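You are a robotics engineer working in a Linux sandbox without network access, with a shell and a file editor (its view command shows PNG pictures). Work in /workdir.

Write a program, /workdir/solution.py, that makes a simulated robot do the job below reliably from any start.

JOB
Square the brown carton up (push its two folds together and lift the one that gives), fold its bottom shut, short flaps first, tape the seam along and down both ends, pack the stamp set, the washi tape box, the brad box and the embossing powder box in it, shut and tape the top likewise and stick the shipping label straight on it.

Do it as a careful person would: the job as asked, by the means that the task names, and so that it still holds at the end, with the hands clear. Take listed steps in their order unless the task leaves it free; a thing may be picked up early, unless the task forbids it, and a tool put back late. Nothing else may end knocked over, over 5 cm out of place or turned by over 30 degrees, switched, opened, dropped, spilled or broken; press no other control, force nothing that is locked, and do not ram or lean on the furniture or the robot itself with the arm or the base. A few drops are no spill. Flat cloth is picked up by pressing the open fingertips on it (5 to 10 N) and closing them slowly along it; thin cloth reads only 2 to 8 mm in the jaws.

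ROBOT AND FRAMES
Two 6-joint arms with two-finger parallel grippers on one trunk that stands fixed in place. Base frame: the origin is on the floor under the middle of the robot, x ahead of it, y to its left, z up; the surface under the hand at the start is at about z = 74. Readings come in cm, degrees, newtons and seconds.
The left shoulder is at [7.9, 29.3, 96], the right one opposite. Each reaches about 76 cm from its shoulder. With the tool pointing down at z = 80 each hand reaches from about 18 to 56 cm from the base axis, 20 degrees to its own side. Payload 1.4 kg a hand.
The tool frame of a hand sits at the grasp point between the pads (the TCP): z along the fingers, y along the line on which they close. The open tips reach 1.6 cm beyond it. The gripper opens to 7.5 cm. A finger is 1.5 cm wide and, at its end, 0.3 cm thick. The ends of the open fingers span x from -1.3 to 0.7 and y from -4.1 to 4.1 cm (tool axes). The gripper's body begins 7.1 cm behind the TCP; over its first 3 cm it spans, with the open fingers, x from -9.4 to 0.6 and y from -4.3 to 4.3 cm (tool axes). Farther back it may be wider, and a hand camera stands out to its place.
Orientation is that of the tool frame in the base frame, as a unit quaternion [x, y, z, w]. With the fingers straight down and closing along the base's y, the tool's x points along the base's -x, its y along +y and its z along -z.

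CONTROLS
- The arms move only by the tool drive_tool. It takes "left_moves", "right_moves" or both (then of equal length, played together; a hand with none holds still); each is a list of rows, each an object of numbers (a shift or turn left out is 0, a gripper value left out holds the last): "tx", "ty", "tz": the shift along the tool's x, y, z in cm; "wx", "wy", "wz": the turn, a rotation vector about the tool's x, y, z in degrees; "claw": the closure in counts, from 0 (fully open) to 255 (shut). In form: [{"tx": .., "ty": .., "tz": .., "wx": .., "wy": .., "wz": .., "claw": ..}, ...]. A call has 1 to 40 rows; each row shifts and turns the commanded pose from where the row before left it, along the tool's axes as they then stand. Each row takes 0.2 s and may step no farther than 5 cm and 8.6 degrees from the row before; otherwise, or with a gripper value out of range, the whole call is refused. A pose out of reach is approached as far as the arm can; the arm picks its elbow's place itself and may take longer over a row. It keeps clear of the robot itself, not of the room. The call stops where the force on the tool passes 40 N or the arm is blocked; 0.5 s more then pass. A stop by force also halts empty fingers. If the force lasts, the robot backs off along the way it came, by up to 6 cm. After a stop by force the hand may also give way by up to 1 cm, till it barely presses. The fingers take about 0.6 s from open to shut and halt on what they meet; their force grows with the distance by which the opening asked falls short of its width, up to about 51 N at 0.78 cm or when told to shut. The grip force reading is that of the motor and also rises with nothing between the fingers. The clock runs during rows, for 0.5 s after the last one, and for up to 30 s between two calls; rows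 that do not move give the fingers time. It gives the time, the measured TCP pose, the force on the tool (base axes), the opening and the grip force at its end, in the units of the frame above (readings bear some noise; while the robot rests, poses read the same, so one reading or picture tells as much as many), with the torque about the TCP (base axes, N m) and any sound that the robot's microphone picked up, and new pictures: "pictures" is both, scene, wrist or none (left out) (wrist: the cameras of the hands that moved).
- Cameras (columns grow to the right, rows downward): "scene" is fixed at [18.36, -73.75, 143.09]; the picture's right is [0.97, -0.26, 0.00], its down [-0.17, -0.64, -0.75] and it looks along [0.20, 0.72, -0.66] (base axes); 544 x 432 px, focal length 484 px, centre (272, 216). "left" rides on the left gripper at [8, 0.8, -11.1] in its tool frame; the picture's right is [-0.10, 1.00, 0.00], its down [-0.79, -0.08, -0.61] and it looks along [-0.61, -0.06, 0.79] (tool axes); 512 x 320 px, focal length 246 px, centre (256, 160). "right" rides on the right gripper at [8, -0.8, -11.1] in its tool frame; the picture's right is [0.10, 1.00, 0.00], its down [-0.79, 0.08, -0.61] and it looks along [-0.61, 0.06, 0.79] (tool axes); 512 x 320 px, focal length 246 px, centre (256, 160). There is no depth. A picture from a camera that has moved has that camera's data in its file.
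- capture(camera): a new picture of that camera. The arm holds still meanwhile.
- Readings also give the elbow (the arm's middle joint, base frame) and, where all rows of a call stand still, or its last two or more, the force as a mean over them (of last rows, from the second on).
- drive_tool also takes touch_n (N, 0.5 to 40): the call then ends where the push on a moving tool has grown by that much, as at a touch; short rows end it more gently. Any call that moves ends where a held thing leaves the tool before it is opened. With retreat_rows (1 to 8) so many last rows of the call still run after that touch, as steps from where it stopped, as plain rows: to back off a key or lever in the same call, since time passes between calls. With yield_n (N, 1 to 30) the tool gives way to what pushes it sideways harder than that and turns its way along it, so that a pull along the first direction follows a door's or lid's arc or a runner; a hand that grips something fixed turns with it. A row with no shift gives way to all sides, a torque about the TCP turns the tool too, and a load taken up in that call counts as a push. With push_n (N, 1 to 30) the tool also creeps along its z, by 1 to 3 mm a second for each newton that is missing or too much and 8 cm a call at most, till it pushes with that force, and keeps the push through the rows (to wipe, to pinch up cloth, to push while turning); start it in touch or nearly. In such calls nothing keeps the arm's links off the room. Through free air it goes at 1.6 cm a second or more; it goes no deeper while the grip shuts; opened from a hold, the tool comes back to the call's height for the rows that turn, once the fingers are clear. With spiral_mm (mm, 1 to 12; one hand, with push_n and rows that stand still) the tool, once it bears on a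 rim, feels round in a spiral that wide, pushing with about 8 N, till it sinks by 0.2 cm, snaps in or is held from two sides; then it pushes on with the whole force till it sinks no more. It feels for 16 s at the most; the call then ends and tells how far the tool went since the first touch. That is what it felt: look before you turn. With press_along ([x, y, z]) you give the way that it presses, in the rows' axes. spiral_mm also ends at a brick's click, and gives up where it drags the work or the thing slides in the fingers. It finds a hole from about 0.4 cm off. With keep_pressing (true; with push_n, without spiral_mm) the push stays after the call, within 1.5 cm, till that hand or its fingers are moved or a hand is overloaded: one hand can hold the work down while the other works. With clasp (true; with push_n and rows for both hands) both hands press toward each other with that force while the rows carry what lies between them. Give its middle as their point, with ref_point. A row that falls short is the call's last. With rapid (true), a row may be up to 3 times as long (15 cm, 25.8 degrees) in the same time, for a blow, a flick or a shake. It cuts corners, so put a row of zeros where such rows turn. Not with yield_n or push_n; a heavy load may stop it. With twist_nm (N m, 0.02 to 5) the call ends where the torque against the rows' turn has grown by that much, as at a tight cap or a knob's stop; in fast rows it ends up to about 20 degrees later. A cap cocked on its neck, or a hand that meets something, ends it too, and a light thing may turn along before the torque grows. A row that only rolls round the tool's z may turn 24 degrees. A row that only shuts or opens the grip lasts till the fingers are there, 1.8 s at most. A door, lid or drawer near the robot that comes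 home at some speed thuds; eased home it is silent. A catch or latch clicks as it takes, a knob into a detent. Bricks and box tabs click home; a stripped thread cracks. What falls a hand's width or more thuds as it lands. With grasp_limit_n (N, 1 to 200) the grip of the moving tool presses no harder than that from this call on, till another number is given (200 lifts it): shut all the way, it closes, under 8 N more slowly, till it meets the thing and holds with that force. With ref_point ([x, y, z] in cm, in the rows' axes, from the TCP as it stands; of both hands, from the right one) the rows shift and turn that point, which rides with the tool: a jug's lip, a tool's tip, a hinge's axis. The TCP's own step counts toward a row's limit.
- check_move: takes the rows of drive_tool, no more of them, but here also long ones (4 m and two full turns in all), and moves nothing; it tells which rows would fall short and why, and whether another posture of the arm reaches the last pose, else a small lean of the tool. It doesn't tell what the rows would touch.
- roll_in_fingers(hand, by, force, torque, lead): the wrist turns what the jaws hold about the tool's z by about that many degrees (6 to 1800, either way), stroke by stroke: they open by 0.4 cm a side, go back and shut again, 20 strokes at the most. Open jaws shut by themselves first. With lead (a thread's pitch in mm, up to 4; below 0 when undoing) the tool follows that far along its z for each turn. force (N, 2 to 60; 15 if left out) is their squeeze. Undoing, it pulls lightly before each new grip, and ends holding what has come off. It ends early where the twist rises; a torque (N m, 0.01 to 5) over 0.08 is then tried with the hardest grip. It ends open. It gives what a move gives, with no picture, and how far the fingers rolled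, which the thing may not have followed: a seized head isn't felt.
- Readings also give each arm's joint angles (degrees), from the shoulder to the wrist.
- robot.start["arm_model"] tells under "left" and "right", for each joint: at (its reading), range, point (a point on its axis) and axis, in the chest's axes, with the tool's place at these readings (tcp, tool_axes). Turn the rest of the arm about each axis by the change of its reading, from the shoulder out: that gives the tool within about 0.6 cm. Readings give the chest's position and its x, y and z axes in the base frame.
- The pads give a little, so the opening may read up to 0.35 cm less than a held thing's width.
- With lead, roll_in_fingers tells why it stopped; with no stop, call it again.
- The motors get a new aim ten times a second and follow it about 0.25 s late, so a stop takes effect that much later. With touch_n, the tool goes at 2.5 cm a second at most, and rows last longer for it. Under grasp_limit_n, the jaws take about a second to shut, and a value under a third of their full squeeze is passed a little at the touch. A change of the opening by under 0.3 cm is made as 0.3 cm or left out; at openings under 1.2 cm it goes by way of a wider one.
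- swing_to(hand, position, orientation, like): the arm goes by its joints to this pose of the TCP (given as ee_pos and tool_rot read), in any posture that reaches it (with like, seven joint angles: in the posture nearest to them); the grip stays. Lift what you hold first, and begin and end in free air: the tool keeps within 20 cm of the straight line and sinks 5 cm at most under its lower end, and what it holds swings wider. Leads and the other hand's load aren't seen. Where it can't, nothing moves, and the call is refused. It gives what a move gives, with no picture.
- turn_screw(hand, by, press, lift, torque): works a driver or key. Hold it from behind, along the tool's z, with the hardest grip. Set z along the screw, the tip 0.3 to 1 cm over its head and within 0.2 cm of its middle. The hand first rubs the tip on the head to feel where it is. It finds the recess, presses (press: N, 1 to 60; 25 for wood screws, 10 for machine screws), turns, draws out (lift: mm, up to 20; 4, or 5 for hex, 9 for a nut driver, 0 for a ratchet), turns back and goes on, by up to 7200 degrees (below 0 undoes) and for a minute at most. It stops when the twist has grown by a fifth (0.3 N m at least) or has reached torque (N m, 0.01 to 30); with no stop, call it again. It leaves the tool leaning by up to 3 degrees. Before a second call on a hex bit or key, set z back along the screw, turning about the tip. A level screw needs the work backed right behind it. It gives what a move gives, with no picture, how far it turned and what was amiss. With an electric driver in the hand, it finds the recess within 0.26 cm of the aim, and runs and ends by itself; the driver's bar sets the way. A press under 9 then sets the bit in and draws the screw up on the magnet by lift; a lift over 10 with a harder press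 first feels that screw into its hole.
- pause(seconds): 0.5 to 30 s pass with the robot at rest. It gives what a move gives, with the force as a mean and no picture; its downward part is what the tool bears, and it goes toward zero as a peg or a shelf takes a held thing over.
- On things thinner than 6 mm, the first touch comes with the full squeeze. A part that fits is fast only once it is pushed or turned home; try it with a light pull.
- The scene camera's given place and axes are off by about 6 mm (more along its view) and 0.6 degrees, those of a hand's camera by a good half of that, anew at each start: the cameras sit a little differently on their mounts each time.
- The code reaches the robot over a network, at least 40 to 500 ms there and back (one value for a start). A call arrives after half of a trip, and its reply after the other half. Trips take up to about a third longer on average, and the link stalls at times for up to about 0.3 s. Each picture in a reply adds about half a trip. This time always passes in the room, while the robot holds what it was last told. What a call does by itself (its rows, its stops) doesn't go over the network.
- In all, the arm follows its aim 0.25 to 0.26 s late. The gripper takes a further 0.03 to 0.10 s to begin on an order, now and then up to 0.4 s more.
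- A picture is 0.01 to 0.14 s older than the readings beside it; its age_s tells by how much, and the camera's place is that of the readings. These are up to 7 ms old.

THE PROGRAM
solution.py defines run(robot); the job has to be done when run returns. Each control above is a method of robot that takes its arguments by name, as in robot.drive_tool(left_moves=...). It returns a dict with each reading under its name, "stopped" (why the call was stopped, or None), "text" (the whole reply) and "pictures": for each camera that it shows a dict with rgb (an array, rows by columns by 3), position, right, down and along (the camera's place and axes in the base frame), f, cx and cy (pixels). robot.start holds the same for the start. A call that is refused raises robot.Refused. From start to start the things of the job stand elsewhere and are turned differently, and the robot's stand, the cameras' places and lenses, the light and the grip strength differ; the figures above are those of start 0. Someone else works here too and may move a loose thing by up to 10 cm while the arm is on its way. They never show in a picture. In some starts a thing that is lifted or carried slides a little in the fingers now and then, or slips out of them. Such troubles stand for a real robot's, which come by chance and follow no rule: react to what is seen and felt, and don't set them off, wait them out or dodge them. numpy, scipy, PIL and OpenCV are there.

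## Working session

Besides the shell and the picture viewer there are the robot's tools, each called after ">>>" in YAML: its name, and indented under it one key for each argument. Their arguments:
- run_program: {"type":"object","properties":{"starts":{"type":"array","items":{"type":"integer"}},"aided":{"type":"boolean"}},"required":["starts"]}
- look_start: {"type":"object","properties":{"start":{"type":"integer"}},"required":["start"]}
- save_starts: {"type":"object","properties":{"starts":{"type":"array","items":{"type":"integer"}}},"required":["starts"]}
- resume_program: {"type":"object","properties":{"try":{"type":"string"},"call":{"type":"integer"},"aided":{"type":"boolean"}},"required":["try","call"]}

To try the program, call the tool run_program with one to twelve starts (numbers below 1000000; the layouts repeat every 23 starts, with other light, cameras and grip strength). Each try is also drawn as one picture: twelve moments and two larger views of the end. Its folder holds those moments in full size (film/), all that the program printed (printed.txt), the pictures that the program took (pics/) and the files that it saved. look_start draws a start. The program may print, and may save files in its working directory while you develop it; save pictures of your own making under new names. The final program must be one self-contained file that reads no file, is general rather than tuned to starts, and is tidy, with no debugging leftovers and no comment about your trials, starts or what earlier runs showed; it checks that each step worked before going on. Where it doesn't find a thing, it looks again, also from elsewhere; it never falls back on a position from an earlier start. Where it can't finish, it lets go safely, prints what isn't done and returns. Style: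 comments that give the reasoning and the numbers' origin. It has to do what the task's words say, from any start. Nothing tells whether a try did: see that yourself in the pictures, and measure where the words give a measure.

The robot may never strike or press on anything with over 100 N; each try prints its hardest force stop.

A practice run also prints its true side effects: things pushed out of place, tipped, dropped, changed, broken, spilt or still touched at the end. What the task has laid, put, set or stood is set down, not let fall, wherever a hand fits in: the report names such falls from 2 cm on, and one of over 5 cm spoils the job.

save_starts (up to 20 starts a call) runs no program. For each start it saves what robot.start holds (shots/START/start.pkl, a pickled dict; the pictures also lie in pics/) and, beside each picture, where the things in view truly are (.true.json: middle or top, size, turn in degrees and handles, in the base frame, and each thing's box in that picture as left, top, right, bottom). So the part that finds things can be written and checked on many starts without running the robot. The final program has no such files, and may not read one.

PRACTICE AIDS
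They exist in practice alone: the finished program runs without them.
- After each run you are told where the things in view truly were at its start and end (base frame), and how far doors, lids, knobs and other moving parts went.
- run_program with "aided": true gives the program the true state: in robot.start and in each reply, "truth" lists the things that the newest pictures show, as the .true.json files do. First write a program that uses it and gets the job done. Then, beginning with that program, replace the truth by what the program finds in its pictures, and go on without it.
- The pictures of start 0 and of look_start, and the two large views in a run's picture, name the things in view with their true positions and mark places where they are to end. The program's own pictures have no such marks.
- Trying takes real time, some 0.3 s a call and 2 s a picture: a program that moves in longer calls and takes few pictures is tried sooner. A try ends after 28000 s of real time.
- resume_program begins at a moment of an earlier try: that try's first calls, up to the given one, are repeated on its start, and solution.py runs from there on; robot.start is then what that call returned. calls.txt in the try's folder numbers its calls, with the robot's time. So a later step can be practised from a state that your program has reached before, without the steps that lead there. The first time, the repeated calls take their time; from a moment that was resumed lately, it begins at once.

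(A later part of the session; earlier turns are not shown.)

```bash
cd /workdir && cp -r src bak/src_101 && cat src/f_carton.py
```

```text
# ------------------------------------------------------------------ the carton

END = LENGTH / 2 + CARD  # from the carton's middle to the outside of a short wall
LEFT_TILT, RIGHT_TILT = 30, 25  # so far outward the fingers lean at the folds
KEPT = 0.55  # the share of a bend that a crease keeps
WRIST_TURN = 55  # of a quarter turn the hands make so much; the table does the rest as the carton lands on an edge
OFF_MIDDLE = 3.2  # 1.2 cm short of a flap's crease


def blend(a, b, share):
    """The carton part of the way from one place on the table to another."""
    return a.placed(a.p + share * (b.p - a.p), heading(a.R) + share * wrap(heading(b.R) - heading(a.R)))


class CartonWork(Bench):
    squarings = 0

    def both(self, aim, *keys):
        return {arm: [aim(arm, *key) for key in keys] for arm in self.arms}

    def begin(self, aim, hover, near, outcomes=(), claws=None):
        """Bring both hands up to the carton and see that it has stayed put; it may be left in any of the outcomes."""
        self.go({arm: aim(arm, *hover) for arm in self.arms}, claws or dict.fromkeys(self.arms, 0))
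        self.check_carton()
        self.watched, self.doubts = [], list(outcomes)
        self.move(self.both(aim, near))
        self.settle(*self.arms)

    def places(self, carton, yaws, near):
        """The carton at each free place on the table, those near the given spot and of the first yaws first."""
        def cost(place):
            return math.hypot(1.3 * (place[0] - near[0]), place[1] - near[1]) + 1.5 * yaws.index(place[2])

        boxes = self.obstacles(self.carton)[1:] + STAND
        shapes = {yaw: carton.placed(O, yaw).balls() for yaw in yaws}
        for x, y, yaw in sorted(itertools.product(np.arange(28, 56, 2.0), np.arange(-36, 4, 2.0), yaws), key=cost):
            balls = shapes[yaw] + (x, y, 0, 0)
            if x > self.near_edge + 8 + abs(yaw) / 15 and clearance(balls, boxes) > 1.2:
                yield carton.placed((x, y), yaw)

    # ------------------------------------------------------------------ squaring

    def fold_aim(self, arm, carton, way, shear, force=0.0, rise=0.0, lean=0.0, down=0.0, gap=0.0):
        """A fingertip's edge on a fold, with the front wall risen about its right crease.

        The walls only part if the push is level with the creases. So the fingers lean outward, and the
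        right ones are opened till the inner tip is 0.84 cm up when the outer one stands on the table.
        """
        offset, pitch, width = way
        G = Rz(heading(carton.R))
        e, d = G[:, 0], -G[:, 1]
        foot = V(*carton.p[:2], TABLE + CARD) + (LENGTH - WIDTH * cos(carton.shear)) / 2 * d
        left = foot + LENGTH * (sin(rise) * Z - cos(rise) * d)
        right = foot + WIDTH * (sin(shear - rise) * Z + cos(shear - rise) * d)
        tilt = LEFT_TILT if arm is self.left else -RIGHT_TILT
        R = frame(np.tan(np.radians(tilt)) * d + np.tan(np.radians(pitch)) * e - Z, -e)
        at = V(0.4 if pitch else -0.3, -arm.sign * (width / 2 + 0.3), 1.6)
        push = arm.sign * force * unit(right - left)
        if arm is self.left:
            return Aim(left + offset * e - gap * d, turn(-lean * e) @ R, at, push * (1, 1, not down) - down * Z)
        return Aim(right + offset * e + gap * d, R, at, push - down * Z * (shear < 5))

    def plan_squaring(self, carton):
        """Where along the folds both hands have room, and how far each must pitch. Pushes out of line would spin it."""
        shear, boxes = carton.shear, self.obstacles(self.carton)[1:]
        states = [(shear, 0, 0, -LEFT_TILT * (shear < 20), 0, 0.7), (90,), (125, 0, 24, 12), (156, 0, 43, 12)]
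        states += [(2, 4, 0, -LEFT_TILT, 2.5, -2), (2, 22, 0, 0, 7)] if shear < 20 else [(shear, 2)]

        def rate(arm, way):
            aims = [self.fold_aim(arm, carton, way, *state) for state in states]
            return self.rate(arm, aims + [aims[0].moved(7 * Z)], boxes, (), way[2])

        def plan(offset):
            found = {arm: best([(offset, pitch, (arm is self.right) * (1.4 + pitch**2 / 3000)) for pitch in (0, 10, 20, 30)],
                               functools.partial(rate, arm), 2.6) for arm in self.arms}
            return {arm: way for arm, (way, _) in found.items()}, min(rating for _, rating in found.values())

        return best(map(plan, (0, 1.5, -1.5, 3, -3)), lambda plan: plan[1], 2.6)[0]

    def drag_aim(self, arm, flat, way, force=0.0):
        along, pitch = way
        p = V(*flat.p[:2], TABLE + 1.1) + Rz(heading(flat.R)) @ V(along, 11 * arm.sign, 0)
        out = Rz(math.degrees(math.atan2(*(p - shoulder(arm.sign))[1::-1])))
        return Aim(p, out @ Ry(-pitch) @ DOWN, TIP, -force * Z)

    def drag(self, goal):
        """Pull the flat carton along under two fingertips, which grip it better than the table does."""
        flat, ways = self.carton, {}
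        for arm in self.arms:
            ways[arm], rating = best(itertools.product((0, -3, -8), (10, 25, 40, 55)), lambda way: self.rate(
                arm, [self.drag_aim(arm, place, way).moved(up * Z) for place in (flat, goal) for up in (0.5, 7)],
                self.obstacles(self.carton)[1:]), 3)

        def aim(arm, share, up, force=0):
            aim = self.drag_aim(arm, blend(flat, goal, share), ways[arm], force)
            return aim.moved(up * Z, aim.push)

        self.begin(aim, (0, 7), (0, 1.5))
        self.move(self.both(aim, (0, 0), (0, 0, 3.5)), step=0.7)
        self.move(self.both(aim, (0.5, 0, 3.5), (1, 0, 3.5)), step=0.8)
        for _ in range(3):  # the soft arms trail by some cm under the pull
            self.move({arm: arm.aim.moved((aim(arm, 1, 0).p - arm.point()) * (X + Y), arm.aim.push) for arm in self.arms}, step=0.8)
            self.note("drag", *[aim(arm, 1, 0).p - arm.point() for arm in self.arms])
        self.move(self.both(aim, (1, 0, 3.5), (1, 0)), step=0.8)
        self.carton = goal
        self.move(self.both(aim, (1, 7)))

    def square_up(self, least=76):
        """Open the carton, from a place where both hands have room, till it stands square by itself."""
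        for attempt in range(7):
            self.know_carton()
            if self.carton.shear > least:
                return
            if self.carton.shear < 20 and self.plan_squaring(self.carton)[1] < (1 if attempt < 2 else -0.5):
                spots = self.places(self.carton, (0, -10, 10, -20), V(38, -18))
                goal, rating = best(itertools.islice(spots, 60), lambda flat: self.plan_squaring(flat)[1], 2.2)
                if rating > self.plan_squaring(self.carton)[1] + 0.5:
                    self.drag(goal)
                    continue
            self.square()
        raise Trouble("the carton does not stay square")

    def square(self):
        """Push the folds together, lift the right one, and bend the walls past square as they spring back."""
        carton, found = self.carton, dict.fromkeys(self.arms, O)
        ways, rating = self.plan_squaring(carton)
        if rating < -0.5:
            raise NoRoom("no room at the carton's folds")
        # 2 mm off the crease's height halves the opening moment, so further tries feel a little above and below.
        force, wider = ((20, 0), (24, -0.3), (24, 0.3))[self.squarings % 3]
        ways[self.right] += V(0, 0, wider)
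        self.squarings += carton.shear < 20

        def aim(arm, *state, up=0):
            aim = self.fold_aim(arm, carton, ways[arm], *state)
            return aim.moved(found[arm] + up * Z, aim.push)

        def start(arm, up, down=0):
            return aim(arm, carton.shear, 0, 0, upright, down, 0.7, up=up)

        def missed(arm, axis):
            return (arm.point() - aim(arm, 2).p) @ axis * axis

        left, right, along, upright = *self.arms, Rz(heading(carton.R))[:, 1], -LEFT_TILT * (carton.shear < 20)
        self.begin(start, (7,), (1,), map(carton.sheared, (2, 25, 50, 70, 87)), {arm: ways[arm][2] for arm in self.arms})
        self.move(self.both(start, (-0.3, 4)), step=0.5)
        if carton.shear < 20:
            # Leaning fingers wedge when they slide on the table. So the right ones stand still as a stop, and the
            # left ones bring the carton up to them upright.
            found = {left: missed(left, Z), right: missed(right, Z) + missed(right, along)}
            self.move({left: aim(left, 2, 4, 0, upright, 2.5, found[right] @ along - 1), right: aim(right, 2, 0, 0, 0, 7)}, step=0.4)
            self.note("touch", *[arm.point() - aim(arm, 2).p for arm in self.arms], *found.values())
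            found[left] = found[left] + missed(left, along)
            self.move({left: aim(left, 2, 4, 0, 0, 3, up=0.3)}, swing=3)
            found = {arm: found[arm] + missed(arm, Z) + missed(arm, along) for arm in self.arms}
            self.note("touch", *found.values(), norm(left.point() - right.point()))
            for shear, pushes in ((2, (7, 2)), (2, (13, 10)), (2, (force, force)), (12, (force, force))):
                self.move({arm: aim(arm, shear, push, 0, 0, 7) for arm, push in zip(self.arms, pushes)}, step=0.4)
                self.note("lift", *[arm.point() - arm.aim.p for arm in self.arms])
                if left.point()[2] > left.aim.p[2] + 0.4 or norm(left.point() - right.point()) < 32.3:
                    raise Trouble("a fingertip is not on its fold")
        # The toggle needs less and less force as it opens.
        rising = [(shear, force, 0, 0, 3) for shear, force in ((20, 14), (30, 9), (45, 6), (60, 4), (72, 2))]
        self.move(self.both(aim, *[s for s in rising if s[0] > carton.shear], (88, 2, 2, 12)), step=1.2)
        self.note("up", *[arm.point() - arm.aim.p for arm in self.arms])
        # The creases keep about 0.6 of their greatest bend, and more the longer it lasts.
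        self.move(self.both(aim, *[(s, 1.5, 2 + 0.6 * (s - 88), 12) for s in np.linspace(100, 156, 5)]), step=1.2)
        self.note("over", *[arm.point() - arm.aim.p for arm in self.arms])
        self.pause(8)
        self.move(self.both(aim, *[(s, 1, 2 + 0.6 * (s - 100), 12) for s in np.linspace(144, 100, 4)],
                            (92, 0, 0, 12), (84, 0, 0, 12, 0, 1.2)), step=1.2)
        self.carton = carton.sheared(87)
        self.move({arm: arm.aim.moved(carton.R @ V(5, 3 * arm.sign, 0)) for arm in self.arms})

    # ------------------------------------------------------------------ carrying

    @staticmethod
    def clamp_aim(arm, carton, way, p, yaw, tumble, gap=0.0, force=0.0, down=0.0):
        """The flat back of the shut fingers on a short wall; their edges would slip.

        Two pushes that are not in line shear an open tube, so they are set off to open it rather than close it.
        """
        lean, pitch = way
        G = Rz(yaw)
        off = (0.4 * carton.is_tube()) * Rz(-heading(carton.R)) @ carton.R[:, 0]
        return Aim(p + G @ V(0, arm.sign * (END + gap), 0) - arm.sign * G @ Ry(tumble) @ off,
                   G @ Ry(min(tumble, WRIST_TURN) - pitch) @ Rx(-arm.sign * lean) @ DOWN, V(0, -0.3 * arm.sign, 1.6),
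                   -arm.sign * force * G[:, 1] - down * Z)

    @staticmethod
    def carry_path(start, goal, tumble):
        """The point between the fingertips, the yaw and the tumble on the way.

        To tumble, it is held off its middle toward the end that goes up, so that its weight turns it the right way.
        """
        a, b = heading(start.R), heading(goal.R)
        if not tumble:
            return [(start.p + share * (goal.p - start.p) + up * Z, a + share * (b - a), 0)
                    for share, up in ((0, 0), (0, 1), (0.33, 1), (0.67, 1), (1, 1), (1, 0.4), (1, 0))]
        first, last = start.p - OFF_MIDDLE * Rz(a)[:, 0], goal.p + OFF_MIDDLE * Z
        corners = (goal.corners() - last) @ Rz(b)
        edge = corners[np.argmin(corners @ Ry(WRIST_TURN - 90)[2])] * (1, 0, 1)
        landing = [(last + Rz(b) @ (edge - Ry(angle - 90) @ edge), b, angle) for angle in (WRIST_TURN, 68, 80, 90)]
        high = TABLE + norm(edge) + 0.8
        return [(first, a, 0), (first + 2 * Z, a, 0.1 * WRIST_TURN)] + [
            (V(*(first + share * (landing[0][0] - first))[:2], high - low), a + share * (b - a), turned * WRIST_TURN)
            for share, low, turned in ((0.1, 1.5, 0.5), (0.5, 0, 0.8), (1, 0, 1))] + landing

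    def plan_carry(self, start, goal, tumble):
        path, boxes, ways, ratings = self.carry_path(start, goal, tumble), self.obstacles(self.carton), {}, []
        shape = start.balls()
        shape[:, :3] = (shape[:, :3] - path[0][0]) @ Rz(path[0][1])
        swept = np.vstack([np.c_[p + shape[:, :3] @ (Rz(yaw) @ Ry(min(over + swing, tumble))).T, shape[:, 3]]
                           for p, yaw, over in path[2:-1] for swing in {0, tumble / 3}])
        ratings.append(4 * clearance(swept, boxes[1:] + STAND))
        pitches = (45, 35, 55, 25, 65) if tumble else (15, 0, 30, 45, -15, 60)
        for arm in self.arms:
            def rate(way):
                aims = [self.clamp_aim(arm, start, way, *key) for key in (path[-1] + (0, 7), path[0] + (2,), path[4], path[-1] + (2,))]
                rating = self.rate(arm, aims + [backed(aims[1], 5), backed(aims[3], 5)], boxes)
                if way[0] < 30:  # so upright a hand may bear on the carton with more than its fingertips
                    return min(rating, 2, self.rate(arm, [self.clamp_aim(arm, start, way, *path[0])], (), start.boxes()))
                return rating

            if min(ratings) < 0:
                break
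            ways[arm], rating = best(itertools.product((38, 47, 30, 24), pitches), rate, 2.6)
            ratings.append(rating)
        return ways, min(ratings)

    def carry(self, goal, tumble=0):
        """Clamp the carton between the hands and set it down as the goal, tumbled about its length."""
        start = self.carton
        ways, rating = self.plan_carry(start, goal, tumble)
        if len(ways) < 2 or rating < -0.5:
            raise NoRoom("no room to take the carton between the hands")
        path, grip = self.carry_path(start, goal, tumble), 4.5 if start.is_tube() else 7

        def aim(arm, key, gap, force=0, down=0, back=0):
            aim = self.clamp_aim(arm, start, ways[arm], *key, gap, force, down)
            return backed(aim, back) if back else aim

        self.begin(aim, (path[0], 2, 0, 0, 5), (path[0], 2), (start, goal))
        self.move(self.both(aim, (path[0], 0), (path[0], 0, grip)), step=0.6)
        span = norm(self.left.point() - self.right.point())
        self.note("clamp", span, list(ways.values()), *[arm.point() - arm.aim.p for arm in self.arms])
        if abs(span - 2 * END) > 2.5:
            raise Trouble("the hands did not meet the carton's ends")
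        self.move(self.both(aim, *[(key, 0, grip) for key in path[1:5]]), step=1.2, swing=4)
        self.note("carried")
        self.move(self.both(aim, *[(key, 0, grip, 1) for key in path[5:]]), step=0.8)
        self.note("carried")
        self.move(self.both(aim, (path[-1], 0), (path[-1], 2.5)), step=0.6)
        self.carton = goal
        self.move(self.both(aim, (path[-1], 2.5, 0, 0, 5)))

    def bring(self, rate, yaws, near, enough=1):
        """Have the carton at a place that rates well for what comes next."""
        for _ in range(3):
            self.know_carton()
            here = rate(self.carton)
            if here > enough:
                return

            def worth(goal):
                rating = rate(goal)
                return min(rating, self.plan_carry(self.carton, goal, 0)[1] + 1) if rating > max(here, 0) else rating

            goal, rating = best(itertools.islice(self.places(self.carton, yaws, near), 250), worth, 2)
            self.note("bring", here, goal, rating)
            if rating < max(here + 0.5, 0):
                break
            self.carry(goal)
        self.know_carton()
        if rate(self.carton) < -0.3:
            raise NoRoom("no place for the carton where the hands have room")

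    def plan_tumble(self, carton, tries):
        goals = self.places(carton.moved(O, carton.R @ Ry(90)), (round(heading(carton.R)), -5), carton.p)
        return best(itertools.islice(goals, tries), lambda goal: self.plan_carry(carton, goal, 90)[1], 2)

    def upend(self):
        """Quarter turns about its length, the upper side away from the robot, till the end in hand is up."""
        for _ in range(6):
            self.know_carton()
            if self.carton.R[2, 2] > 0.9:
                return
            if self.carton.is_tube():
                self.square_up(58)  # lying, it may sag to about 65 degrees under its own weight
            self.bring(lambda carton: self.plan_tumble(carton, 2)[1], (-5, -15, 5), V(40, -14))
            self.carry(self.plan_tumble(self.carton, 12)[0] or self.carton, 90)
        raise Trouble("the carton does not stand on its end")

    # --------------------------------------------------------------------- flaps

    @staticmethod
    def flap_aim(arm, carton, way, angle, lever, force=0.0, gap=0.0):
        """A fingertip on the outer face of a flap that stands at this angle, so far from its crease.

        The left hand has the left short flap or the far long one, the right hand the opposite one.
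        """
        short, offset, R = way
        out = arm.sign * (Y if short else X)
        crease = out * (LENGTH if short else WIDTH) / 2 + offset * (X if short else Y) + (HEIGHT / 2 - 0.4 * short) * Z
        normal, reach = cos(angle) * out + sin(angle) * Z, cos(angle) * Z - sin(angle) * out
        return Aim(carton.p + carton.R @ (crease + lever * reach + (0.5 + gap) * normal), carton.R @ R @ DOWN,
                   TIP if short else V(0.4, 0, 1.6), -force * carton.R @ (normal + 0.14 * cos(angle) * reach))

    def plan_pair(self, carton, options, keys, walls=()):
        ways, ratings = {}, []
        boxes = self.obstacles(self.carton) + [carton.boxes()[k] for k in walls]
        for arm in self.arms:
            ways[arm], rating = best(options[arm], lambda way: self.rate(
                arm, [self.flap_aim(arm, carton, way, *key) for key in keys], boxes), 2.6)
            ratings.append(rating)
        gap = self.apart({arm: self.flap_aim(arm, carton, ways[arm], 90, 4.8) for arm in self.arms})
        return ways, min(*ratings, 2 * (gap - 1))

    def plan_shorts(self, carton, spread=0):
        """The backs of the fingers push, since their edges slip; 2.8 cm off the middle the hand fits between the long flaps."""
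        options = {arm: [(True, -2.8, Ry(-pitch) @ Rx(-arm.sign * lean)) for lean in leans for pitch in (10, 22, 34)]
                   for arm, leans in zip(self.arms, ((40, 50, 60), (30, 20, 12)))}
        return self.plan_pair(carton, options, ((-spread, 6.2, 0, 5), (-spread, 6, 3), (45, 5.3, 4), (95, 4.8, 4)), (4, 6))

    def plan_longs(self, carton):
        """The hands lean apart, but push at the same place along the seam, or the carton would spin."""
        turns = {self.left: [(out, along, roll) for along in (40, 52, 62) for out, roll in ((15, 90), (8, 50), (0, 0))],
                 self.right: [(15, along, roll) for roll in (90, 75, 60) for along in (40, 32, 50)]}

        def plan(y):
            options = {arm: [(False, y, Rx(-arm.sign * along) @ Ry(arm.sign * out) @ Rz(-arm.sign * roll))
                             for out, along, roll in turns[arm]] for arm in self.arms}
            return self.plan_pair(carton, options, ((0, 6.2, 0, 5), (0, 6, 5), (45, 5.3, 6), (90, 4.8, 7)))

        return best(map(plan, (0, 3, 5.5)), lambda plan: plan[1], 2.2)[0]

    def fold_pair(self, plan):
        """Fold two opposite flaps by turns: one push alone slides the carton, and of two equal ones only one gives.

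        So one fingertip pushes near its flap's edge, while the other bears against its own near the crease.
        """
        carton, (ways, rating) = self.carton, plan
        short = ways[self.left][0]
        if rating < -0.5:
            raise Trouble("the flaps are out of reach")
        self.note("ways", [rotvec(way[2]) for way in ways.values()], ways[self.left][1], rating)
        # A short crease gives at about 12 N cm, a long one at 25; a tip with force to spare would run off the edge.
        high, low, force, full = (5.1, 3, 2.3, 3.5) if short else (5.9, 3.3, 5, 5)
        across, rests = carton.R[:, int(short)], dict(zip(self.arms, np.minimum(carton.flaps[0, short::2], 40)))

        def aim(arm, *key):
            return self.flap_aim(arm, carton, ways[arm], *key)

        def rested(arm, lever, gap):
            return aim(arm, rests[arm], lever, 0, gap)

        def loaded(arm, share):
            """Where the flap stands once it bears so much of the load that it was last bent with."""
            return rests[arm] + 4 + share * max(0, rests[arm] * (1 / KEPT - 1))

        def reached(arm):
            """The flap's angle by the fingertip on it."""
            p = arm.point() - aim(arm, 0, 0, 0, -0.5).p
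            if math.hypot(p @ across, p[2]) > FLAP + 0.1:
                raise Trouble("a fingertip slid off its flap")
            self.note("pair", arm.side, math.degrees(math.atan2(-arm.sign * p @ across, p[2])) + 5, math.hypot(p @ across, p[2]), carton, carton.R.T @ (arm.point() - arm.aim.p))
            return math.degrees(math.atan2(-arm.sign * p @ across, p[2])) + 5

        self.begin(rested, (high, 5), (high, 1.5), [carton.folded(int(short), *pair) for pair in itertools.product((15, 50), repeat=2)])
        for arm, goal in ((self.right, 34), (self.left, 52), (self.right, 66), (self.left, 68)):
            stop, push, angle = self.other(arm), force, loaded(arm, 1)
            held = loaded(stop, 0.67)
            post = aim(stop, held, low, 1)

            def brace(angle, push):
                return post.moved(O, post.push * np.clip(push * cos(angle) / cos(held), 1.5, 1.4 * full))

            self.move({arm: [rested(arm, high, 0.5), rested(arm, high, 0), aim(arm, angle, high, 0.7 * push)],
                       stop: [rested(stop, low, 0.5), rested(stop, low, 0), brace(angle, 0.7 * push)]}, step=0.8)
            origin, angle = carton.p - stop.point() @ across * across, reached(arm)
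            while angle < goal:
                self.move({arm: aim(arm, min(92, angle + 12), high - angle / 120, push), stop: brace(angle + 6, push)}, step=0.7)
                carton.p = origin + stop.point() @ across * across  # if it slides, the bracing tip goes with it
                before, angle = angle, reached(arm)
                push += 0.7 * (angle < before + 5)
                if push > 2 * full:
                    raise Trouble("the flaps jam")
            rests[arm] = KEPT * angle
            self.move({arm: rested(arm, high - 0.4, 0.5), stop: rested(stop, low, 0.5)}, step=0.8)
        # From here on the pushes point down enough for the table to hold the carton.
        self.move(self.both(rested, (5.1, 0.5)), step=0.8)
        self.move(self.both(aim, (60, 5.1, 0.5 * full), (75, 5.1, full)), step=0.7)
        for push in full * V(1.3, 1.6, 2):
            self.move(self.both(aim, (90, 5.1, push)), step=0.7)
            self.note("flat")
            if min(reached(arm) for arm in self.arms) > 84:
                break
        else:
            raise Trouble("the flaps do not lie down")
        self.pause(1 if short else 8)
        self.move(self.both(aim, (90, 4.8, 3), (70, 5, 2), (45, 5, 0, 1), (25, 6.2, 0, 4)), step=1)
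        carton.flaps[0, short::2] = 54

    @staticmethod
    def deep_aim(arm, carton, inward, up, out=0.0, down=0.0):
        """A fingertip so far in from a short wall and above the rim, with room to go down inside.

        The left hand, which has far to reach, leans over the wall with the straight edge of its fingers.
        The right one stands upright across the carton; only high up can it lean, and there it must.
        """
        G, high = carton.R, np.clip((up + 1) / 6, 0, 1.5)
        if arm.sign > 0:
            x, R = -1.2, Rx(-np.clip(45 + 5 * up, 24, 45)) @ Rz(-90)
        else:
            x, R = -2.8, Ry(-22 * high) @ Rx(2 + 10 * high)
        return Aim(carton.p + G @ V(x, arm.sign * (LENGTH / 2 - inward), HEIGHT / 2 + up), G @ R @ DOWN,
                   V(0.2, 0, 1.6), G @ V(0, arm.sign * out, -down))

    def rate_deep(self, carton):
        return min(self.rate(arm, [self.deep_aim(arm, carton, *key) for key in ((3, 9), (4, 4), (4, 0.5), (2.4, -4.5))],
                             self.obstacles(self.carton)) for arm in self.arms)

    def bend_shorts(self, most, dwell):
        """A crease keeps about 0.6 of its greatest bend, so the short flaps are pushed far down inside."""
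        carton = self.carton

        def aim(arm, *key):
            return self.deep_aim(arm, carton, *key)

        lever = 5.4
        deepest = (lever * sin(most) - 0.5 * cos(most), lever * cos(most) + 0.5 * sin(most) - 0.4, -4 * cos(most), 4 * sin(most))
        self.begin(aim, (3, 9), (4, 4.5), [carton.folded(1, 60, 60)])
        self.move(self.both(aim, (4.5, 2.5, 0, 1), (4.5, 0.5, 0, 2), (4, -1.5, 0, 3), deepest), step=1)
        self.note("shorts", *[carton.R.T @ (arm.point() - arm.aim.p) for arm in self.arms])
        self.move(self.both(aim, (4, 0.5), (4, -1.5, 0, 2), deepest), step=1)
        self.pause(dwell)
        self.move(self.both(aim, (3.5, -1), (4, 4), (3, 9)), step=1.5)
        carton.flaps[0, 1::2], carton.shear = 88, 90

    def spread_shorts(self):
        """The hand with its camera is longer than the carton, so the short flaps have to lean out."""
        carton, ways = self.carton, self.plan_shorts(self.carton, 40)[0]

        def aim(arm, angle, lever, force=0, gap=0):
            return self.flap_aim(arm, carton, ways[arm], angle, lever, -force, -1 - gap)

        self.begin(aim, (0, 11, 0, 2), (0, 8.5, 0, 2), [carton.folded(1, 0, 0)])
        self.move(self.both(aim, (0, 5.5, 0, 2), (0, 5.5), *[(-angle, 5.5, 3) for angle in (10, 30, 50, 65)]), step=1)
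        self.move(self.both(aim, (-35, 5.5), (-10, 8), (0, 11)), step=1.5)
        carton.flaps[0, 1::2] = -26
```

```bash
cd /workdir && cat src/i_job.py src/b_arm.py exp/common.py exp/full.py
```

```text
# --------------------------------------------------------------------- the job


class Job(PackWork):
    def rate_flaps(self, carton):
        rating = self.rate_deep(carton)
        for plan in (self.plan_shorts, self.plan_longs):
            rating = min(rating, plan(carton)[1]) if rating > 0 else rating
        return rating

    def measure_flaps(self):
        """The angles of the upper flaps: the long ones, and the short ones unless those hide them."""
        views, flaps = self.know_carton(), self.carton.flaps[0]
        for k in (0, 2, 1, 3):
            if k % 2 == 0 or flaps[::2].max() < 30:
                flaps[k] = flap_angle(self.carton, views, k)
        self.note("flaps", flaps)
        return flaps[::2], flaps[1::2]

    def shut(self, deepest):
        """Fold the upper end's flaps, the short ones first. Unless these rest at 83 degrees, the long ones jam on them."""
        self.bring(self.rate_flaps, (15, 25, 5), V(41, -14))
        longs, shorts = self.measure_flaps()
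        if longs.max() < 30:
            if shorts.min() < 35:
                self.fold_pair(self.plan_shorts(self.carton))
                if self.measure_flaps()[1].min() < 30:
                    raise Trouble("a short flap has not been folded")
            self.bend_shorts(deepest, 20)
            if self.measure_flaps()[1].min() < 72:
                raise Trouble("a short flap springs back too far")
        self.fold_pair(self.plan_longs(self.carton))
        if self.measure_flaps()[0].min() < 30:
            raise Trouble("a long flap has not been folded")

    def turn_over(self):
        """Name the other end the one in hand; upend() then brings it up."""
        self.carton.R = self.carton.R @ Ry(180)
        self.carton.flaps = self.carton.flaps[::-1, [2, 1, 0, 3]]

    def open_wide(self):
        self.bring(lambda carton: min(self.rate_packing(carton), self.plan_shorts(carton, 40)[1]), (15, 5, 25), V(40, -20))
        self.spread_shorts()
        if self.measure_flaps()[1].max() > -12:
            raise Trouble("the short flaps do not stay spread")

    def retry(self, step, times=4):
        """Run a step, which begins by seeing how things stand, again if it goes wrong."""
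        last = None
        for attempt in range(times):
            try:
                if last:
                    self.recover()
                if isinstance(last, NoRoom):
                    self.make_room()
                return step()
            except Trouble as trouble:
                if attempt == times - 1:
                    raise
                print("Trying again:", trouble)
                last = trouble

    def steps(self):
        # At the top the short flaps cannot be bent as deep: the boxes lie under them.
        return [("seen", self.survey), ("staged", self.stage_gun), ("square", self.square_up), ("up", self.upend),
                ("shut1", lambda: self.shut(155)), ("taped1", self.tape), ("flip", self.turn_over), ("over", self.upend),
                ("spread", self.open_wide), *[(name[:5], functools.partial(self.pack, self.things[name])) for name in GOODS],
                ("closed", self.close_up), ("shut2", lambda: self.shut(142)), ("taped2", self.tape), ("restored", self.restore_gun),
                ("labelled", self.stick_label)]
# ---------------------------------------------------------------------- arms

TIP = V(-0.3, 0, 1.6)  # the middle of the shut fingertips, in tool axes
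STIFFNESS = V(80, 80, 80, 10, 10, 10)  # N m per radian: joint deflection against the force read
FLEX = V(0, 0.08, 0.05, 0.75, 1, 1)  # degrees per N m that the readings miss: pictures against readings
FRICTION = V(0.22, 0.55, 0.5, 0.4, 0.5, 0.4)  # degrees by which each joint rests short of its aim
MOST_AHEAD = 10.2  # cm; a tool that stands about 12 cm off its command counts as blocked
# The finger's outline as the hand cameras show it: z, the x of its slanted edge, its thickness.
FINGER = ((1.6, -1.3, 0.3), (0, -1.9, 0.5), (-1.5, -3.0, 0.9), (-3, -4.5, 1.5), (-4.3, -6.7, 2.1),
          (-5.3, -9.4, 2.3), (-6.7, -9.4, 2.3))


# The robot's own stand: its platform, its post and the two arm bases.
STAND = [Box((-4, 0, 80), np.eye(3), (40, 88, 12)), Box((-3, 0, 125), np.eye(3), (14, 14, 80)),
         Box((6, 30, 91), np.eye(3), (13, 12, 12)), Box((6, -30, 91), np.eye(3), (13, 12, 12))]


@functools.lru_cache(maxsize=None)
def hand_shape(width):
    """The hand as balls (x, y, z, radius) in tool axes: fingers, rail, motor, camera."""
    balls = []
    for z, back, thick in FINGER:
        for x in np.linspace(0.6, back, 2 + int(-back / 1.6)):
            balls += [(x, s * (width / 2 + y), z, 0) for s in (1, -1) for y in (0, thick)]
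    balls += [(x, y, -8, 0.9) for x in (-8.5, -6.5, -4.4, -2.3, -0.3) for y in (-3.4, -1.2, 1.2, 3.4)]
    balls += [(-TIP_OFF, 0, z, 3.1) for z in (-10.5, -13, -15.5, -18)]
    balls += [(x, 0, -11.7, 0.9) for x in (0.5, 2.5, 4.5, 6.5)] + [(8.8, 0, -11.9, 2.2)]
    return np.array(balls)


NOTHING = np.zeros((0, 4))
TIP_BALLS = 28  # the first so many of them are the last 3 cm of the fingers


def clearance(balls, boxes):
    if not len(boxes):
        return 99.0
    R, centre, size = (np.array([getattr(box, k) for box in boxes]) for k in ("R", "centre", "size"))
    d = np.abs((balls[:, :3] - centre[:, None]) @ R) - size[:, None] / 2
    outside = np.maximum(d, 0)
    deepest = np.maximum(np.maximum(d[..., 0], d[..., 1]), d[..., 2])
    return (np.sqrt(np.einsum("ijk,ijk->ij", outside, outside)) + np.minimum(deepest, 0) - balls[:, 3]).min()


def separation(a, b):
    return (cdist(a[:, :3], b[:, :3]) - a[:, 3:] - b[:, 3]).min()


class Aim:
    """What a hand is to do: bring its point `at` to p, with axes R, and exert `push` there."""

    def __init__(self, p, R, at=TIP, push=O):
        self.p, self.R, self.at, self.push = np.asarray(p, float), R, at, push

    def pose(self):
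        return self.p - self.R @ self.at, self.R

    def moved(self, shift=O, push=O):
        return Aim(self.p + shift, self.R, self.at, push)

    def toward(self, other, share):
        p = self.p + self.R @ (other.at - self.at)
        R = self.R @ turn(share * rotvec(self.R.T @ other.R))
        return Aim(p + share * (other.p - p), R, other.at, self.push + share * (other.push - self.push))


class Arm:
    """One arm: its calibration, its readings, and the command that it holds."""

    def __init__(self, side, reading):
        self.side, self.sign = side, 1 if side == "left" else -1
        self.error = np.zeros(18)  # joint zeros, base turn and shift, camera turn and shift
        self.load = None  # (weight, centre of mass in tool axes) of what it carries
        self.cargo = NOTHING  # the same thing as balls in tool axes
        self.aim, self.adrift = Aim(O, DOWN), False
        self.read(reading)
        self.rest()

    def read(self, reading):
        self.reading = np.array(reading[self.side + "_joint angles"])[[0, 1, 3, 4, 5, 6]]
        self.width = reading[self.side + "_grip_width"]
        self.q = self.reading + FLEX * sum(self.torques(self.reading, self.aim))

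    def rest(self):
        """After a stop the robot takes the hand's place as its command, and a loaded hand then sinks below that."""
        self.aim = Aim(*self.pose(), at=O)
        self.sent, self.lead = self.command(self.q, self.aim), np.zeros(6)

    def torques(self, q, aim):
        """The joint torques from the arm's own weight, and from the load and the aim's push."""
        points, axes, p, R = chain(self.sign, q + self.error[:6])

        def torque(place, force):
            return np.cross(axes, (place - points) / 100) @ force

        links = torque((points[2] + 2.5 * points[3]) / 3.5, -14 * Z) * (np.arange(6) < 3)
        outside = torque(p + R @ aim.at, -aim.push)
        if self.load:
            outside += torque(p + R @ self.load[1], -self.load[0] * Z)
        return links + torque(p + R @ V(-3.5, 0, -12), -8 * Z), outside

    def command(self, q, aim):
        """The motors bear the arm's own weight, but yield to anything more."""
        own, outside = self.torques(q, aim)
        ahead = -FLEX * (own + outside) - np.degrees(outside / STIFFNESS)
        if aim.push.any():
            ahead *= min(1, MOST_AHEAD / norm(forward(self.sign, q + ahead)[0] - forward(self.sign, q)[0]))
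        return q + ahead

    def to_world(self, p, R=None, error=None):
        error = self.error if error is None else error
        B, s = turn(error[6:9]), shoulder(self.sign)
        p = s + (p - s) @ B.T + error[9:12]
        return p if R is None else (p, B @ R)

    def pose(self, q=None, error=None):
        """Where the tool truly is at these joint readings."""
        error = self.error if error is None else error
        return self.to_world(*forward(self.sign, (self.q if q is None else q) + error[:6]), error)

    def point(self):
        """Where the aim's point has got to."""
        p, R = self.pose()
        return p + R @ self.aim.at

    def joints(self, aim):
        """The joint angles at which the tool is at the aim, and how many cm of reach are left."""
        B, s = turn(self.error[6:9]), shoulder(self.sign)
        p, R = aim.pose()
        q, spare = inverse(self.sign, s + B.T @ (p - s - self.error[9:12]), B.T @ R)
        return q - self.error[:6], spare

    def margin(self, aim):
        """Degrees left to the nearest joint limit; a cm of reach counts as 8 of them."""
        q, spare = self.joints(aim)
        both = np.array([q, self.command(q, aim) if self.load or aim.push.any() else q])
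        return min((both - Q_LOW).min(), (Q_HIGH - both).min(), 8 * (spare - 0.4), 2 * (both[:, 2].min() - 25))

    def push(self):
        """The force that the aim's point exerts, from how far the joints are held off their command."""
        points, axes, p, R = chain(self.sign, self.q + self.error[:6])
        torque = np.radians(self.sent - self.lead - self.reading) * STIFFNESS + self.torques(self.q, self.aim.moved())[1]
        weight = 1 / (FRICTION * STIFFNESS)
        J = np.cross(axes, (p + R @ self.aim.at - points) / 100)
        return np.linalg.lstsq(J * weight[:, None], torque * weight, rcond=None)[0]

    def balls(self, q=None, width=None, true=True, cargo=None):
        """The hand, its cargo and the links as balls, where they truly are or where they are read."""
        q = (self.q if q is None else q) + true * self.error[:6]
        points, axes, p, R = chain(self.sign, q)
        hand = np.vstack([hand_shape(round(self.width if width is None else width, 1)),
                          self.cargo if cargo is None else cargo])
        # The forearm runs above the elbow's axis; the sizes are those that check_move keeps clear.
        share, along = np.linspace(0, 1, 7)[:, None], Rz(-self.sign * q[0]) @ Ry(q[1] + q[2] - 90)
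        elbow = points[2] + FORE_UP * along[:, 2]
        links = np.vstack([elbow + 3 * along[:, 0], points[1] + share[3:] * (points[2] - points[1]),
                           elbow + share * (points[3] - elbow), (points[3] + points[4]) / 2,
                           points[4] + np.outer((5, 7.5), self.sign * axes[4])])
        centres = np.vstack([p + hand[:, :3] @ R.T, links])
        return np.c_[self.to_world(centres) if true else centres, np.r_[hand[:, 3], 8.3, [4.1] * 11, [3.7] * 3]]


class Body:
    """Both arms, moved through drive_tool."""

    ROW = (4.0, 7.2)  # cm and degrees a row in free air, inside drive_tool's limits

    def __init__(self, robot):
        self.robot, self.heard = robot, []
        self.left, self.right = self.arms = [Arm(side, robot.start) for side in SIDES]

    def other(self, arm):
        return self.right if arm is self.left else self.left

    def read(self, reply):
        for arm in self.arms:
            arm.read(reply)
        for line in reply["text"].splitlines():
            if line.startswith("heard:"):
                self.heard += [sound.strip() for sound in line[len("heard:"):].split(",")]

    def pause(self, seconds):
        self.read(self.robot.pause(seconds=seconds))

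    def send(self, commands, claws=None, **options):
        """Play lists of joint commands, leading each joint by its friction."""
        poses = {}
        for arm, qs in commands.items():
            poses[arm] = [forward(arm.sign, arm.sent)]
            for q in np.clip(qs, Q_LOW + 1, Q_HIGH - 1):
                arm.lead = np.clip(arm.lead + q - (arm.sent - arm.lead), -FRICTION, FRICTION)
                arm.sent = q + arm.lead
                poses[arm].append(forward(arm.sign, arm.sent))
        self.play(poses, claws, **options)

    def play(self, poses, claws=None, **options):
        rows = {arm: [] for arm in poses}
        for k in range(1, len(next(iter(poses.values())))):
            steps = {arm: (P[k - 1][1].T @ (P[k][0] - P[k - 1][0]), rotvec(P[k - 1][1].T @ P[k][1]))
                     for arm, P in poses.items()}
            n = max(math.ceil(max(norm(t) / 4.95, norm(w) / 8.55, 0.5)) for t, w in steps.values())
            for arm, (t, w) in steps.items():
                for i in range(n):
                    step = [*turn(-w * i / n) @ t / n, *w / n]
                    rows[arm].append(dict(zip(("tx", "ty", "tz", "wx", "wy", "wz"), map(float, step))))
        for arm, width in (claws or {}).items():
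            rows[arm][0]["claw"] = round(255 * (1 - min(max(width, 0), 7.5) / 7.5))
        for k in range(0, len(next(iter(rows.values()))), 40):
            reply = self.robot.drive_tool(**{a.side + "_moves": r[k:k + 40] for a, r in rows.items()}, **options)
            self.read(reply)
            short = re.search(r"row (\d+):[^)]*short by", reply["text"])
            if reply["stopped"] or short:
                for arm in rows:
                    arm.rest()
                    arm.adrift = True
                    if not reply["stopped"]:  # only a stop resets the command; else it stays about at that row
                        p, R = poses[arm][0]
                        for row in rows[arm][:k + int(short[1])]:
                            step = V(*row.values())
                            p, R = p + R @ step[:3], R @ turn(step[3:6])
                        arm.sent = inverse(arm.sign, p, R)[0]
                raise Stopped(reply["stopped"] or "a pose is out of reach")

    def realign(self, arm):
        """Rows count from the command, so once that is in doubt it is given anew as a whole pose."""
        p, R = forward(arm.sign, arm.sent)
        with contextlib.suppress(self.robot.Refused):
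            self.read(self.robot.swing_to(hand=arm.side, position=p.tolist(),
                                          orientation=Rotation.from_matrix(R).as_quat().tolist()))
            arm.adrift = False

    def move(self, paths, step=2.0, swing=6.0, claws=None, **options):
        """Straight from aim to aim, at so many cm and degrees a row; paths maps arms to aims."""
        paths = {arm: p if isinstance(p, list) else [p] for arm, p in paths.items()}
        commands = {arm: [] for arm in paths}
        for k in range(len(next(iter(paths.values())))):
            n = 1
            for arm, path in paths.items():
                a, b = arm.aim.toward(path[k], 0), path[k]
                n = max(n, norm(b.p - a.p) / step, norm(rotvec(a.R.T @ b.R)) / swing, norm(b.push - a.push) / 1.5)
            n = math.ceil(n)
            for arm, path in paths.items():
                aims = [arm.aim.toward(path[k], (i + 1) / n) for i in range(n)]
                commands[arm] += [arm.command(arm.joints(a)[0], a) for a in aims]
                arm.aim = path[k]
        self.send(commands, claws, **options)

    def room(self, qs, boxes, widths=None):
        """The least gap between the arms in qs, at those readings, and the boxes, the stand and each other.

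        The robot guards itself by its readings, while real contact goes by the true places: both count.
        """
        shapes = [{arm: arm.balls(qs.get(arm), (widths or {}).get(arm), true) for arm in self.arms}
                  for true in (True, False)]
        return min(*(separation(*both.values()) for both in shapes),
                   *(clearance(shapes[0][arm], boxes) for arm in qs),
                   *(clearance(both[arm], STAND) for both in shapes for arm in qs))

    def way(self, start, goal, boxes, widths):
        """Joint waypoints for the arms in goal, round the boxes: a road map, checked as it is used."""
        arms, rng = list(goal), np.random.default_rng(0)
        levers = np.tile(V(45, 45, 40, 28, 22, 16), len(arms)) * np.pi / 180  # cm a degree, at the most

        def split(q):
            return dict(zip(arms, q.reshape(-1, 6)))

        def room(q):
            return self.room(split(q), boxes, widths)

        def free(a, b):
            n = math.ceil(norm((b - a) * levers) / 2.5) + 1
            return all(room(a + (b - a) * k) > need for k in rng.permutation(np.arange(1, n)) / n)

        nodes = [np.concatenate([qs[arm] for arm in arms]) for qs in (start, goal)]
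        need = min(2.5, room(nodes[0]) - 0.4, room(nodes[1]) - 0.4)
        if free(*nodes):
            return [goal]
        if len(arms) > 1:
            return None
        checked = {}
        for spread in (10, 18, 28, 40):
            for _ in range(60):
                q = nodes[0] + (nodes[1] - nodes[0]) * np.clip(rng.uniform(-0.4, 1.4), 0, 1)
                q = np.clip(q + spread * rng.normal(size=6), Q_LOW + 12, Q_HIGH - 12)
                if q[2] > 35 and abs(q[0]) < 95 and room(q) > 3:
                    nodes.append(q)
            cost = cdist(nodes * levers, nodes * levers) + 8
            for (i, j), ok in checked.items():
                cost[i, j] = cost[j, i] = cost[i, j] * ok
            for _ in range(80):
                before = dijkstra(cost, indices=1, return_predecessors=True)[1]
                route = [0]
                while route[-1] >= 0 and route[-1] != 1:
                    route.append(before[route[-1]])
                if route[-1] < 0:
                    break
                for i, j in zip(route, route[1:]):
                    if (i, j) not in checked:
                        checked[i, j] = free(nodes[i], nodes[j])
                    if not checked[i, j]:
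                        cost[i, j] = cost[j, i] = 0
                        break
                else:
                    return [split(nodes[i]) for i in route[1:]]
        return None

    def travel(self, aims, boxes, claws=None, pace=1.0):
        """Through free air to the aims: both arms at once where the way is straight, else in turn."""
        start = {arm: arm.q for arm in aims}
        goal = {arm: np.clip(arm.joints(aim)[0], Q_LOW + 1, Q_HIGH - 1) for arm, aim in aims.items()}
        widths = {arm: max(arm.width, width) for arm, width in (claws or {}).items()}
        waypoints = self.way(start, goal, boxes, widths)
        if waypoints is None:
            if len(aims) == 1:
                raise NoWay("no free way for the %s arm" % next(iter(aims)).side)
            for arm in sorted(aims, key=lambda a: -self.room({a: goal[a]}, [])):
                self.travel({arm: aims[arm]}, boxes, {a: w for a, w in (claws or {}).items() if a is arm}, pace)
            return
        commands = {arm: [] for arm in aims}
        for a, b in zip([start] + waypoints, waypoints):
            n = 0
            for arm in aims:
                P = [forward(arm.sign, a[arm] + (b[arm] - a[arm]) * k / 12) for k in range(13)]
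                n = max(n, *(max(norm(p - o) / self.ROW[0], norm(rotvec(Q.T @ R)) / self.ROW[1])
                             for (o, Q), (p, R) in zip(P, P[1:])))
            n = math.ceil(12 * n / pace + 0.01)
            for arm in aims:  # one row of rest at each waypoint keeps the arm from cutting the corner
                commands[arm] += [arm.command(a[arm] + (b[arm] - a[arm]) * min(1, (k + 1) / n), aims[arm])
                                  for k in range(n + 1)]
        for arm, aim in aims.items():
            arm.aim = aim
        self.send(commands, claws)
        for arm in aims:
            if arm.adrift or norm(arm.pose()[0] - arm.pose(goal[arm])[0]) > 2.5:
                self.realign(arm)

    def grip(self, claws, **options):
        self.play({arm: [forward(arm.sign, arm.sent)] * 2 for arm in claws}, claws, **options)

    def settle(self, *arms, within=0.2):
        """Work off what friction has left between the aims and the readings, in free air."""
        for _ in range(3):
            poses = {}
            for arm in arms:
                if norm(arm.point() - arm.aim.p) > within:
                    q = arm.joints(arm.aim)[0]
                    miss, before = q - arm.q, forward(arm.sign, arm.sent)
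                    back = (miss * arm.lead < 0) & (np.abs(miss) > 0.2)
                    arm.lead = np.clip(np.where(back, np.sign(miss) * FRICTION, arm.lead + miss), -2.5, 2.5)
                    arm.sent = arm.command(q, arm.aim) + arm.lead
                    poses[arm] = [before, forward(arm.sign, arm.sent)]
            if not poses:
                return
            self.play(poses)



def fmt(a):
    if isinstance(a,Carton): return 'C(%.1f,%.1f,%.1f s%.0f)'%(*a.p[:2],heading(a.R),a.shear)
    if isinstance(a,Thing): return a.name[:5]
    if isinstance(a,(float,np.floating)): return '%.2g'%a if abs(a)<1 else '%.1f'%a
    if isinstance(a,np.ndarray): return '['+' '.join('%.1f'%x for x in a.ravel())+']'
    if isinstance(a,(tuple,list)): return '('+' '.join(map(fmt,a))+')'
    return str(a)
def truth_line(b):
    T=b.robot.truth
    if 'brown carton left wall' not in T or 'brown carton right wall' not in T: return ''
    l,r=[V(*T['brown carton %s wall'%s]['centre']) for s in SIDES]; y=(l-r)*np.sign((l-r)[1]); m=(l+r)/2
    A=lambda n:'%.0f'%T['brown carton '+n]['now'] if 'brown carton '+n in T else '?'
    return 'true(%.1f,%.1f,%.1f,%.1f) s%s'%(*m,np.degrees(np.arctan2(-y[0],y[1])),A('right wall'))+''.join(' %s:'%e[0]+'/'.join(A('%s %s flap'%(w,e)) for w in ('left','right','front','back')) for e in ('bottom','top'))
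class Dev(Job):
    def recover(s):
        s.fails=getattr(s,'fails',0)+1; builtins.print('recover in',s.steps()[s.done][0],'#',s.robot.n)
        if s.fails>FAILS: raise RuntimeError('too many failures')
        Job.recover(s)
    def note(s,tag,*a):
        extra=''
        if tag in ('lift','up','over','carried','shorts','flat') and FILM: snap(s,'scene','left')
        if tag in QUIET: return
        if tag in ('roll','press') and ROLLS: snap(s,*ROLLS); extra=truth_line(s)
        if tag=='pair' and PAIR: snap(s,'scene'); extra=truth_line(s)
        if tag in ('watch','shear','lift','up','over','carried','shorts','flat'): extra=truth_line(s)
        if tag=='gun':
            t=s.robot.truth.get('red tape gun'); T=s.robot.truth
            if t and 'brown carton left wall' in T and 'brown carton right wall' in T:
                G=s.right.pose()[1]@s.hold.T; hx=unit(V(*t['centre'])-V(*t['handles'][0])); rl=V(*t['centre'])+G@ROLLER+14.15*(hx@G[:,2])*G[:,2]
                l,r=[V(*T['brown carton %s wall'%k]['centre']) for k in SIDES]; y=unit((l-r)*np.sign((l-r)[1])); c=s.carton
                extra='lateral error %.2f'%((rl-(l+r)/2)@np.cross(y,Z)-(s.right.point()-c.p)@c.R[:,0])
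        if tag=='flaps': extra=truth_line(s)
        if tag in ('peeled','hanging','laid'): snap(s,'scene','left','right')
        print('#%d'%s.robot.n,tag,*map(fmt,a),extra)
TIMES=4; FAILS=5; FILM=False; PAIR=False; ROLLS=(); QUIET=('pair',)
def begin(spy):
    b=Dev(spy); b.done=0; return b
def steps(b,last=None,first=None):
    if first: b.done=[n for n,_ in b.steps()].index(first)
    for name,step in b.steps()[b.done:]:
        t=time.time(); c=time.process_time(); b.retry(step,TIMES); b.done+=1; print('   real %.0f s cpu %.0f'%(time.time()-t,time.process_time()-c),end=' '); b.robot.mark(name,b)
        if name==last: break
QUIET=('pair','roll','press','heard','bare','ways','touch','flat','check','lift','up','confirm')
def main(b):
    steps(b)
```

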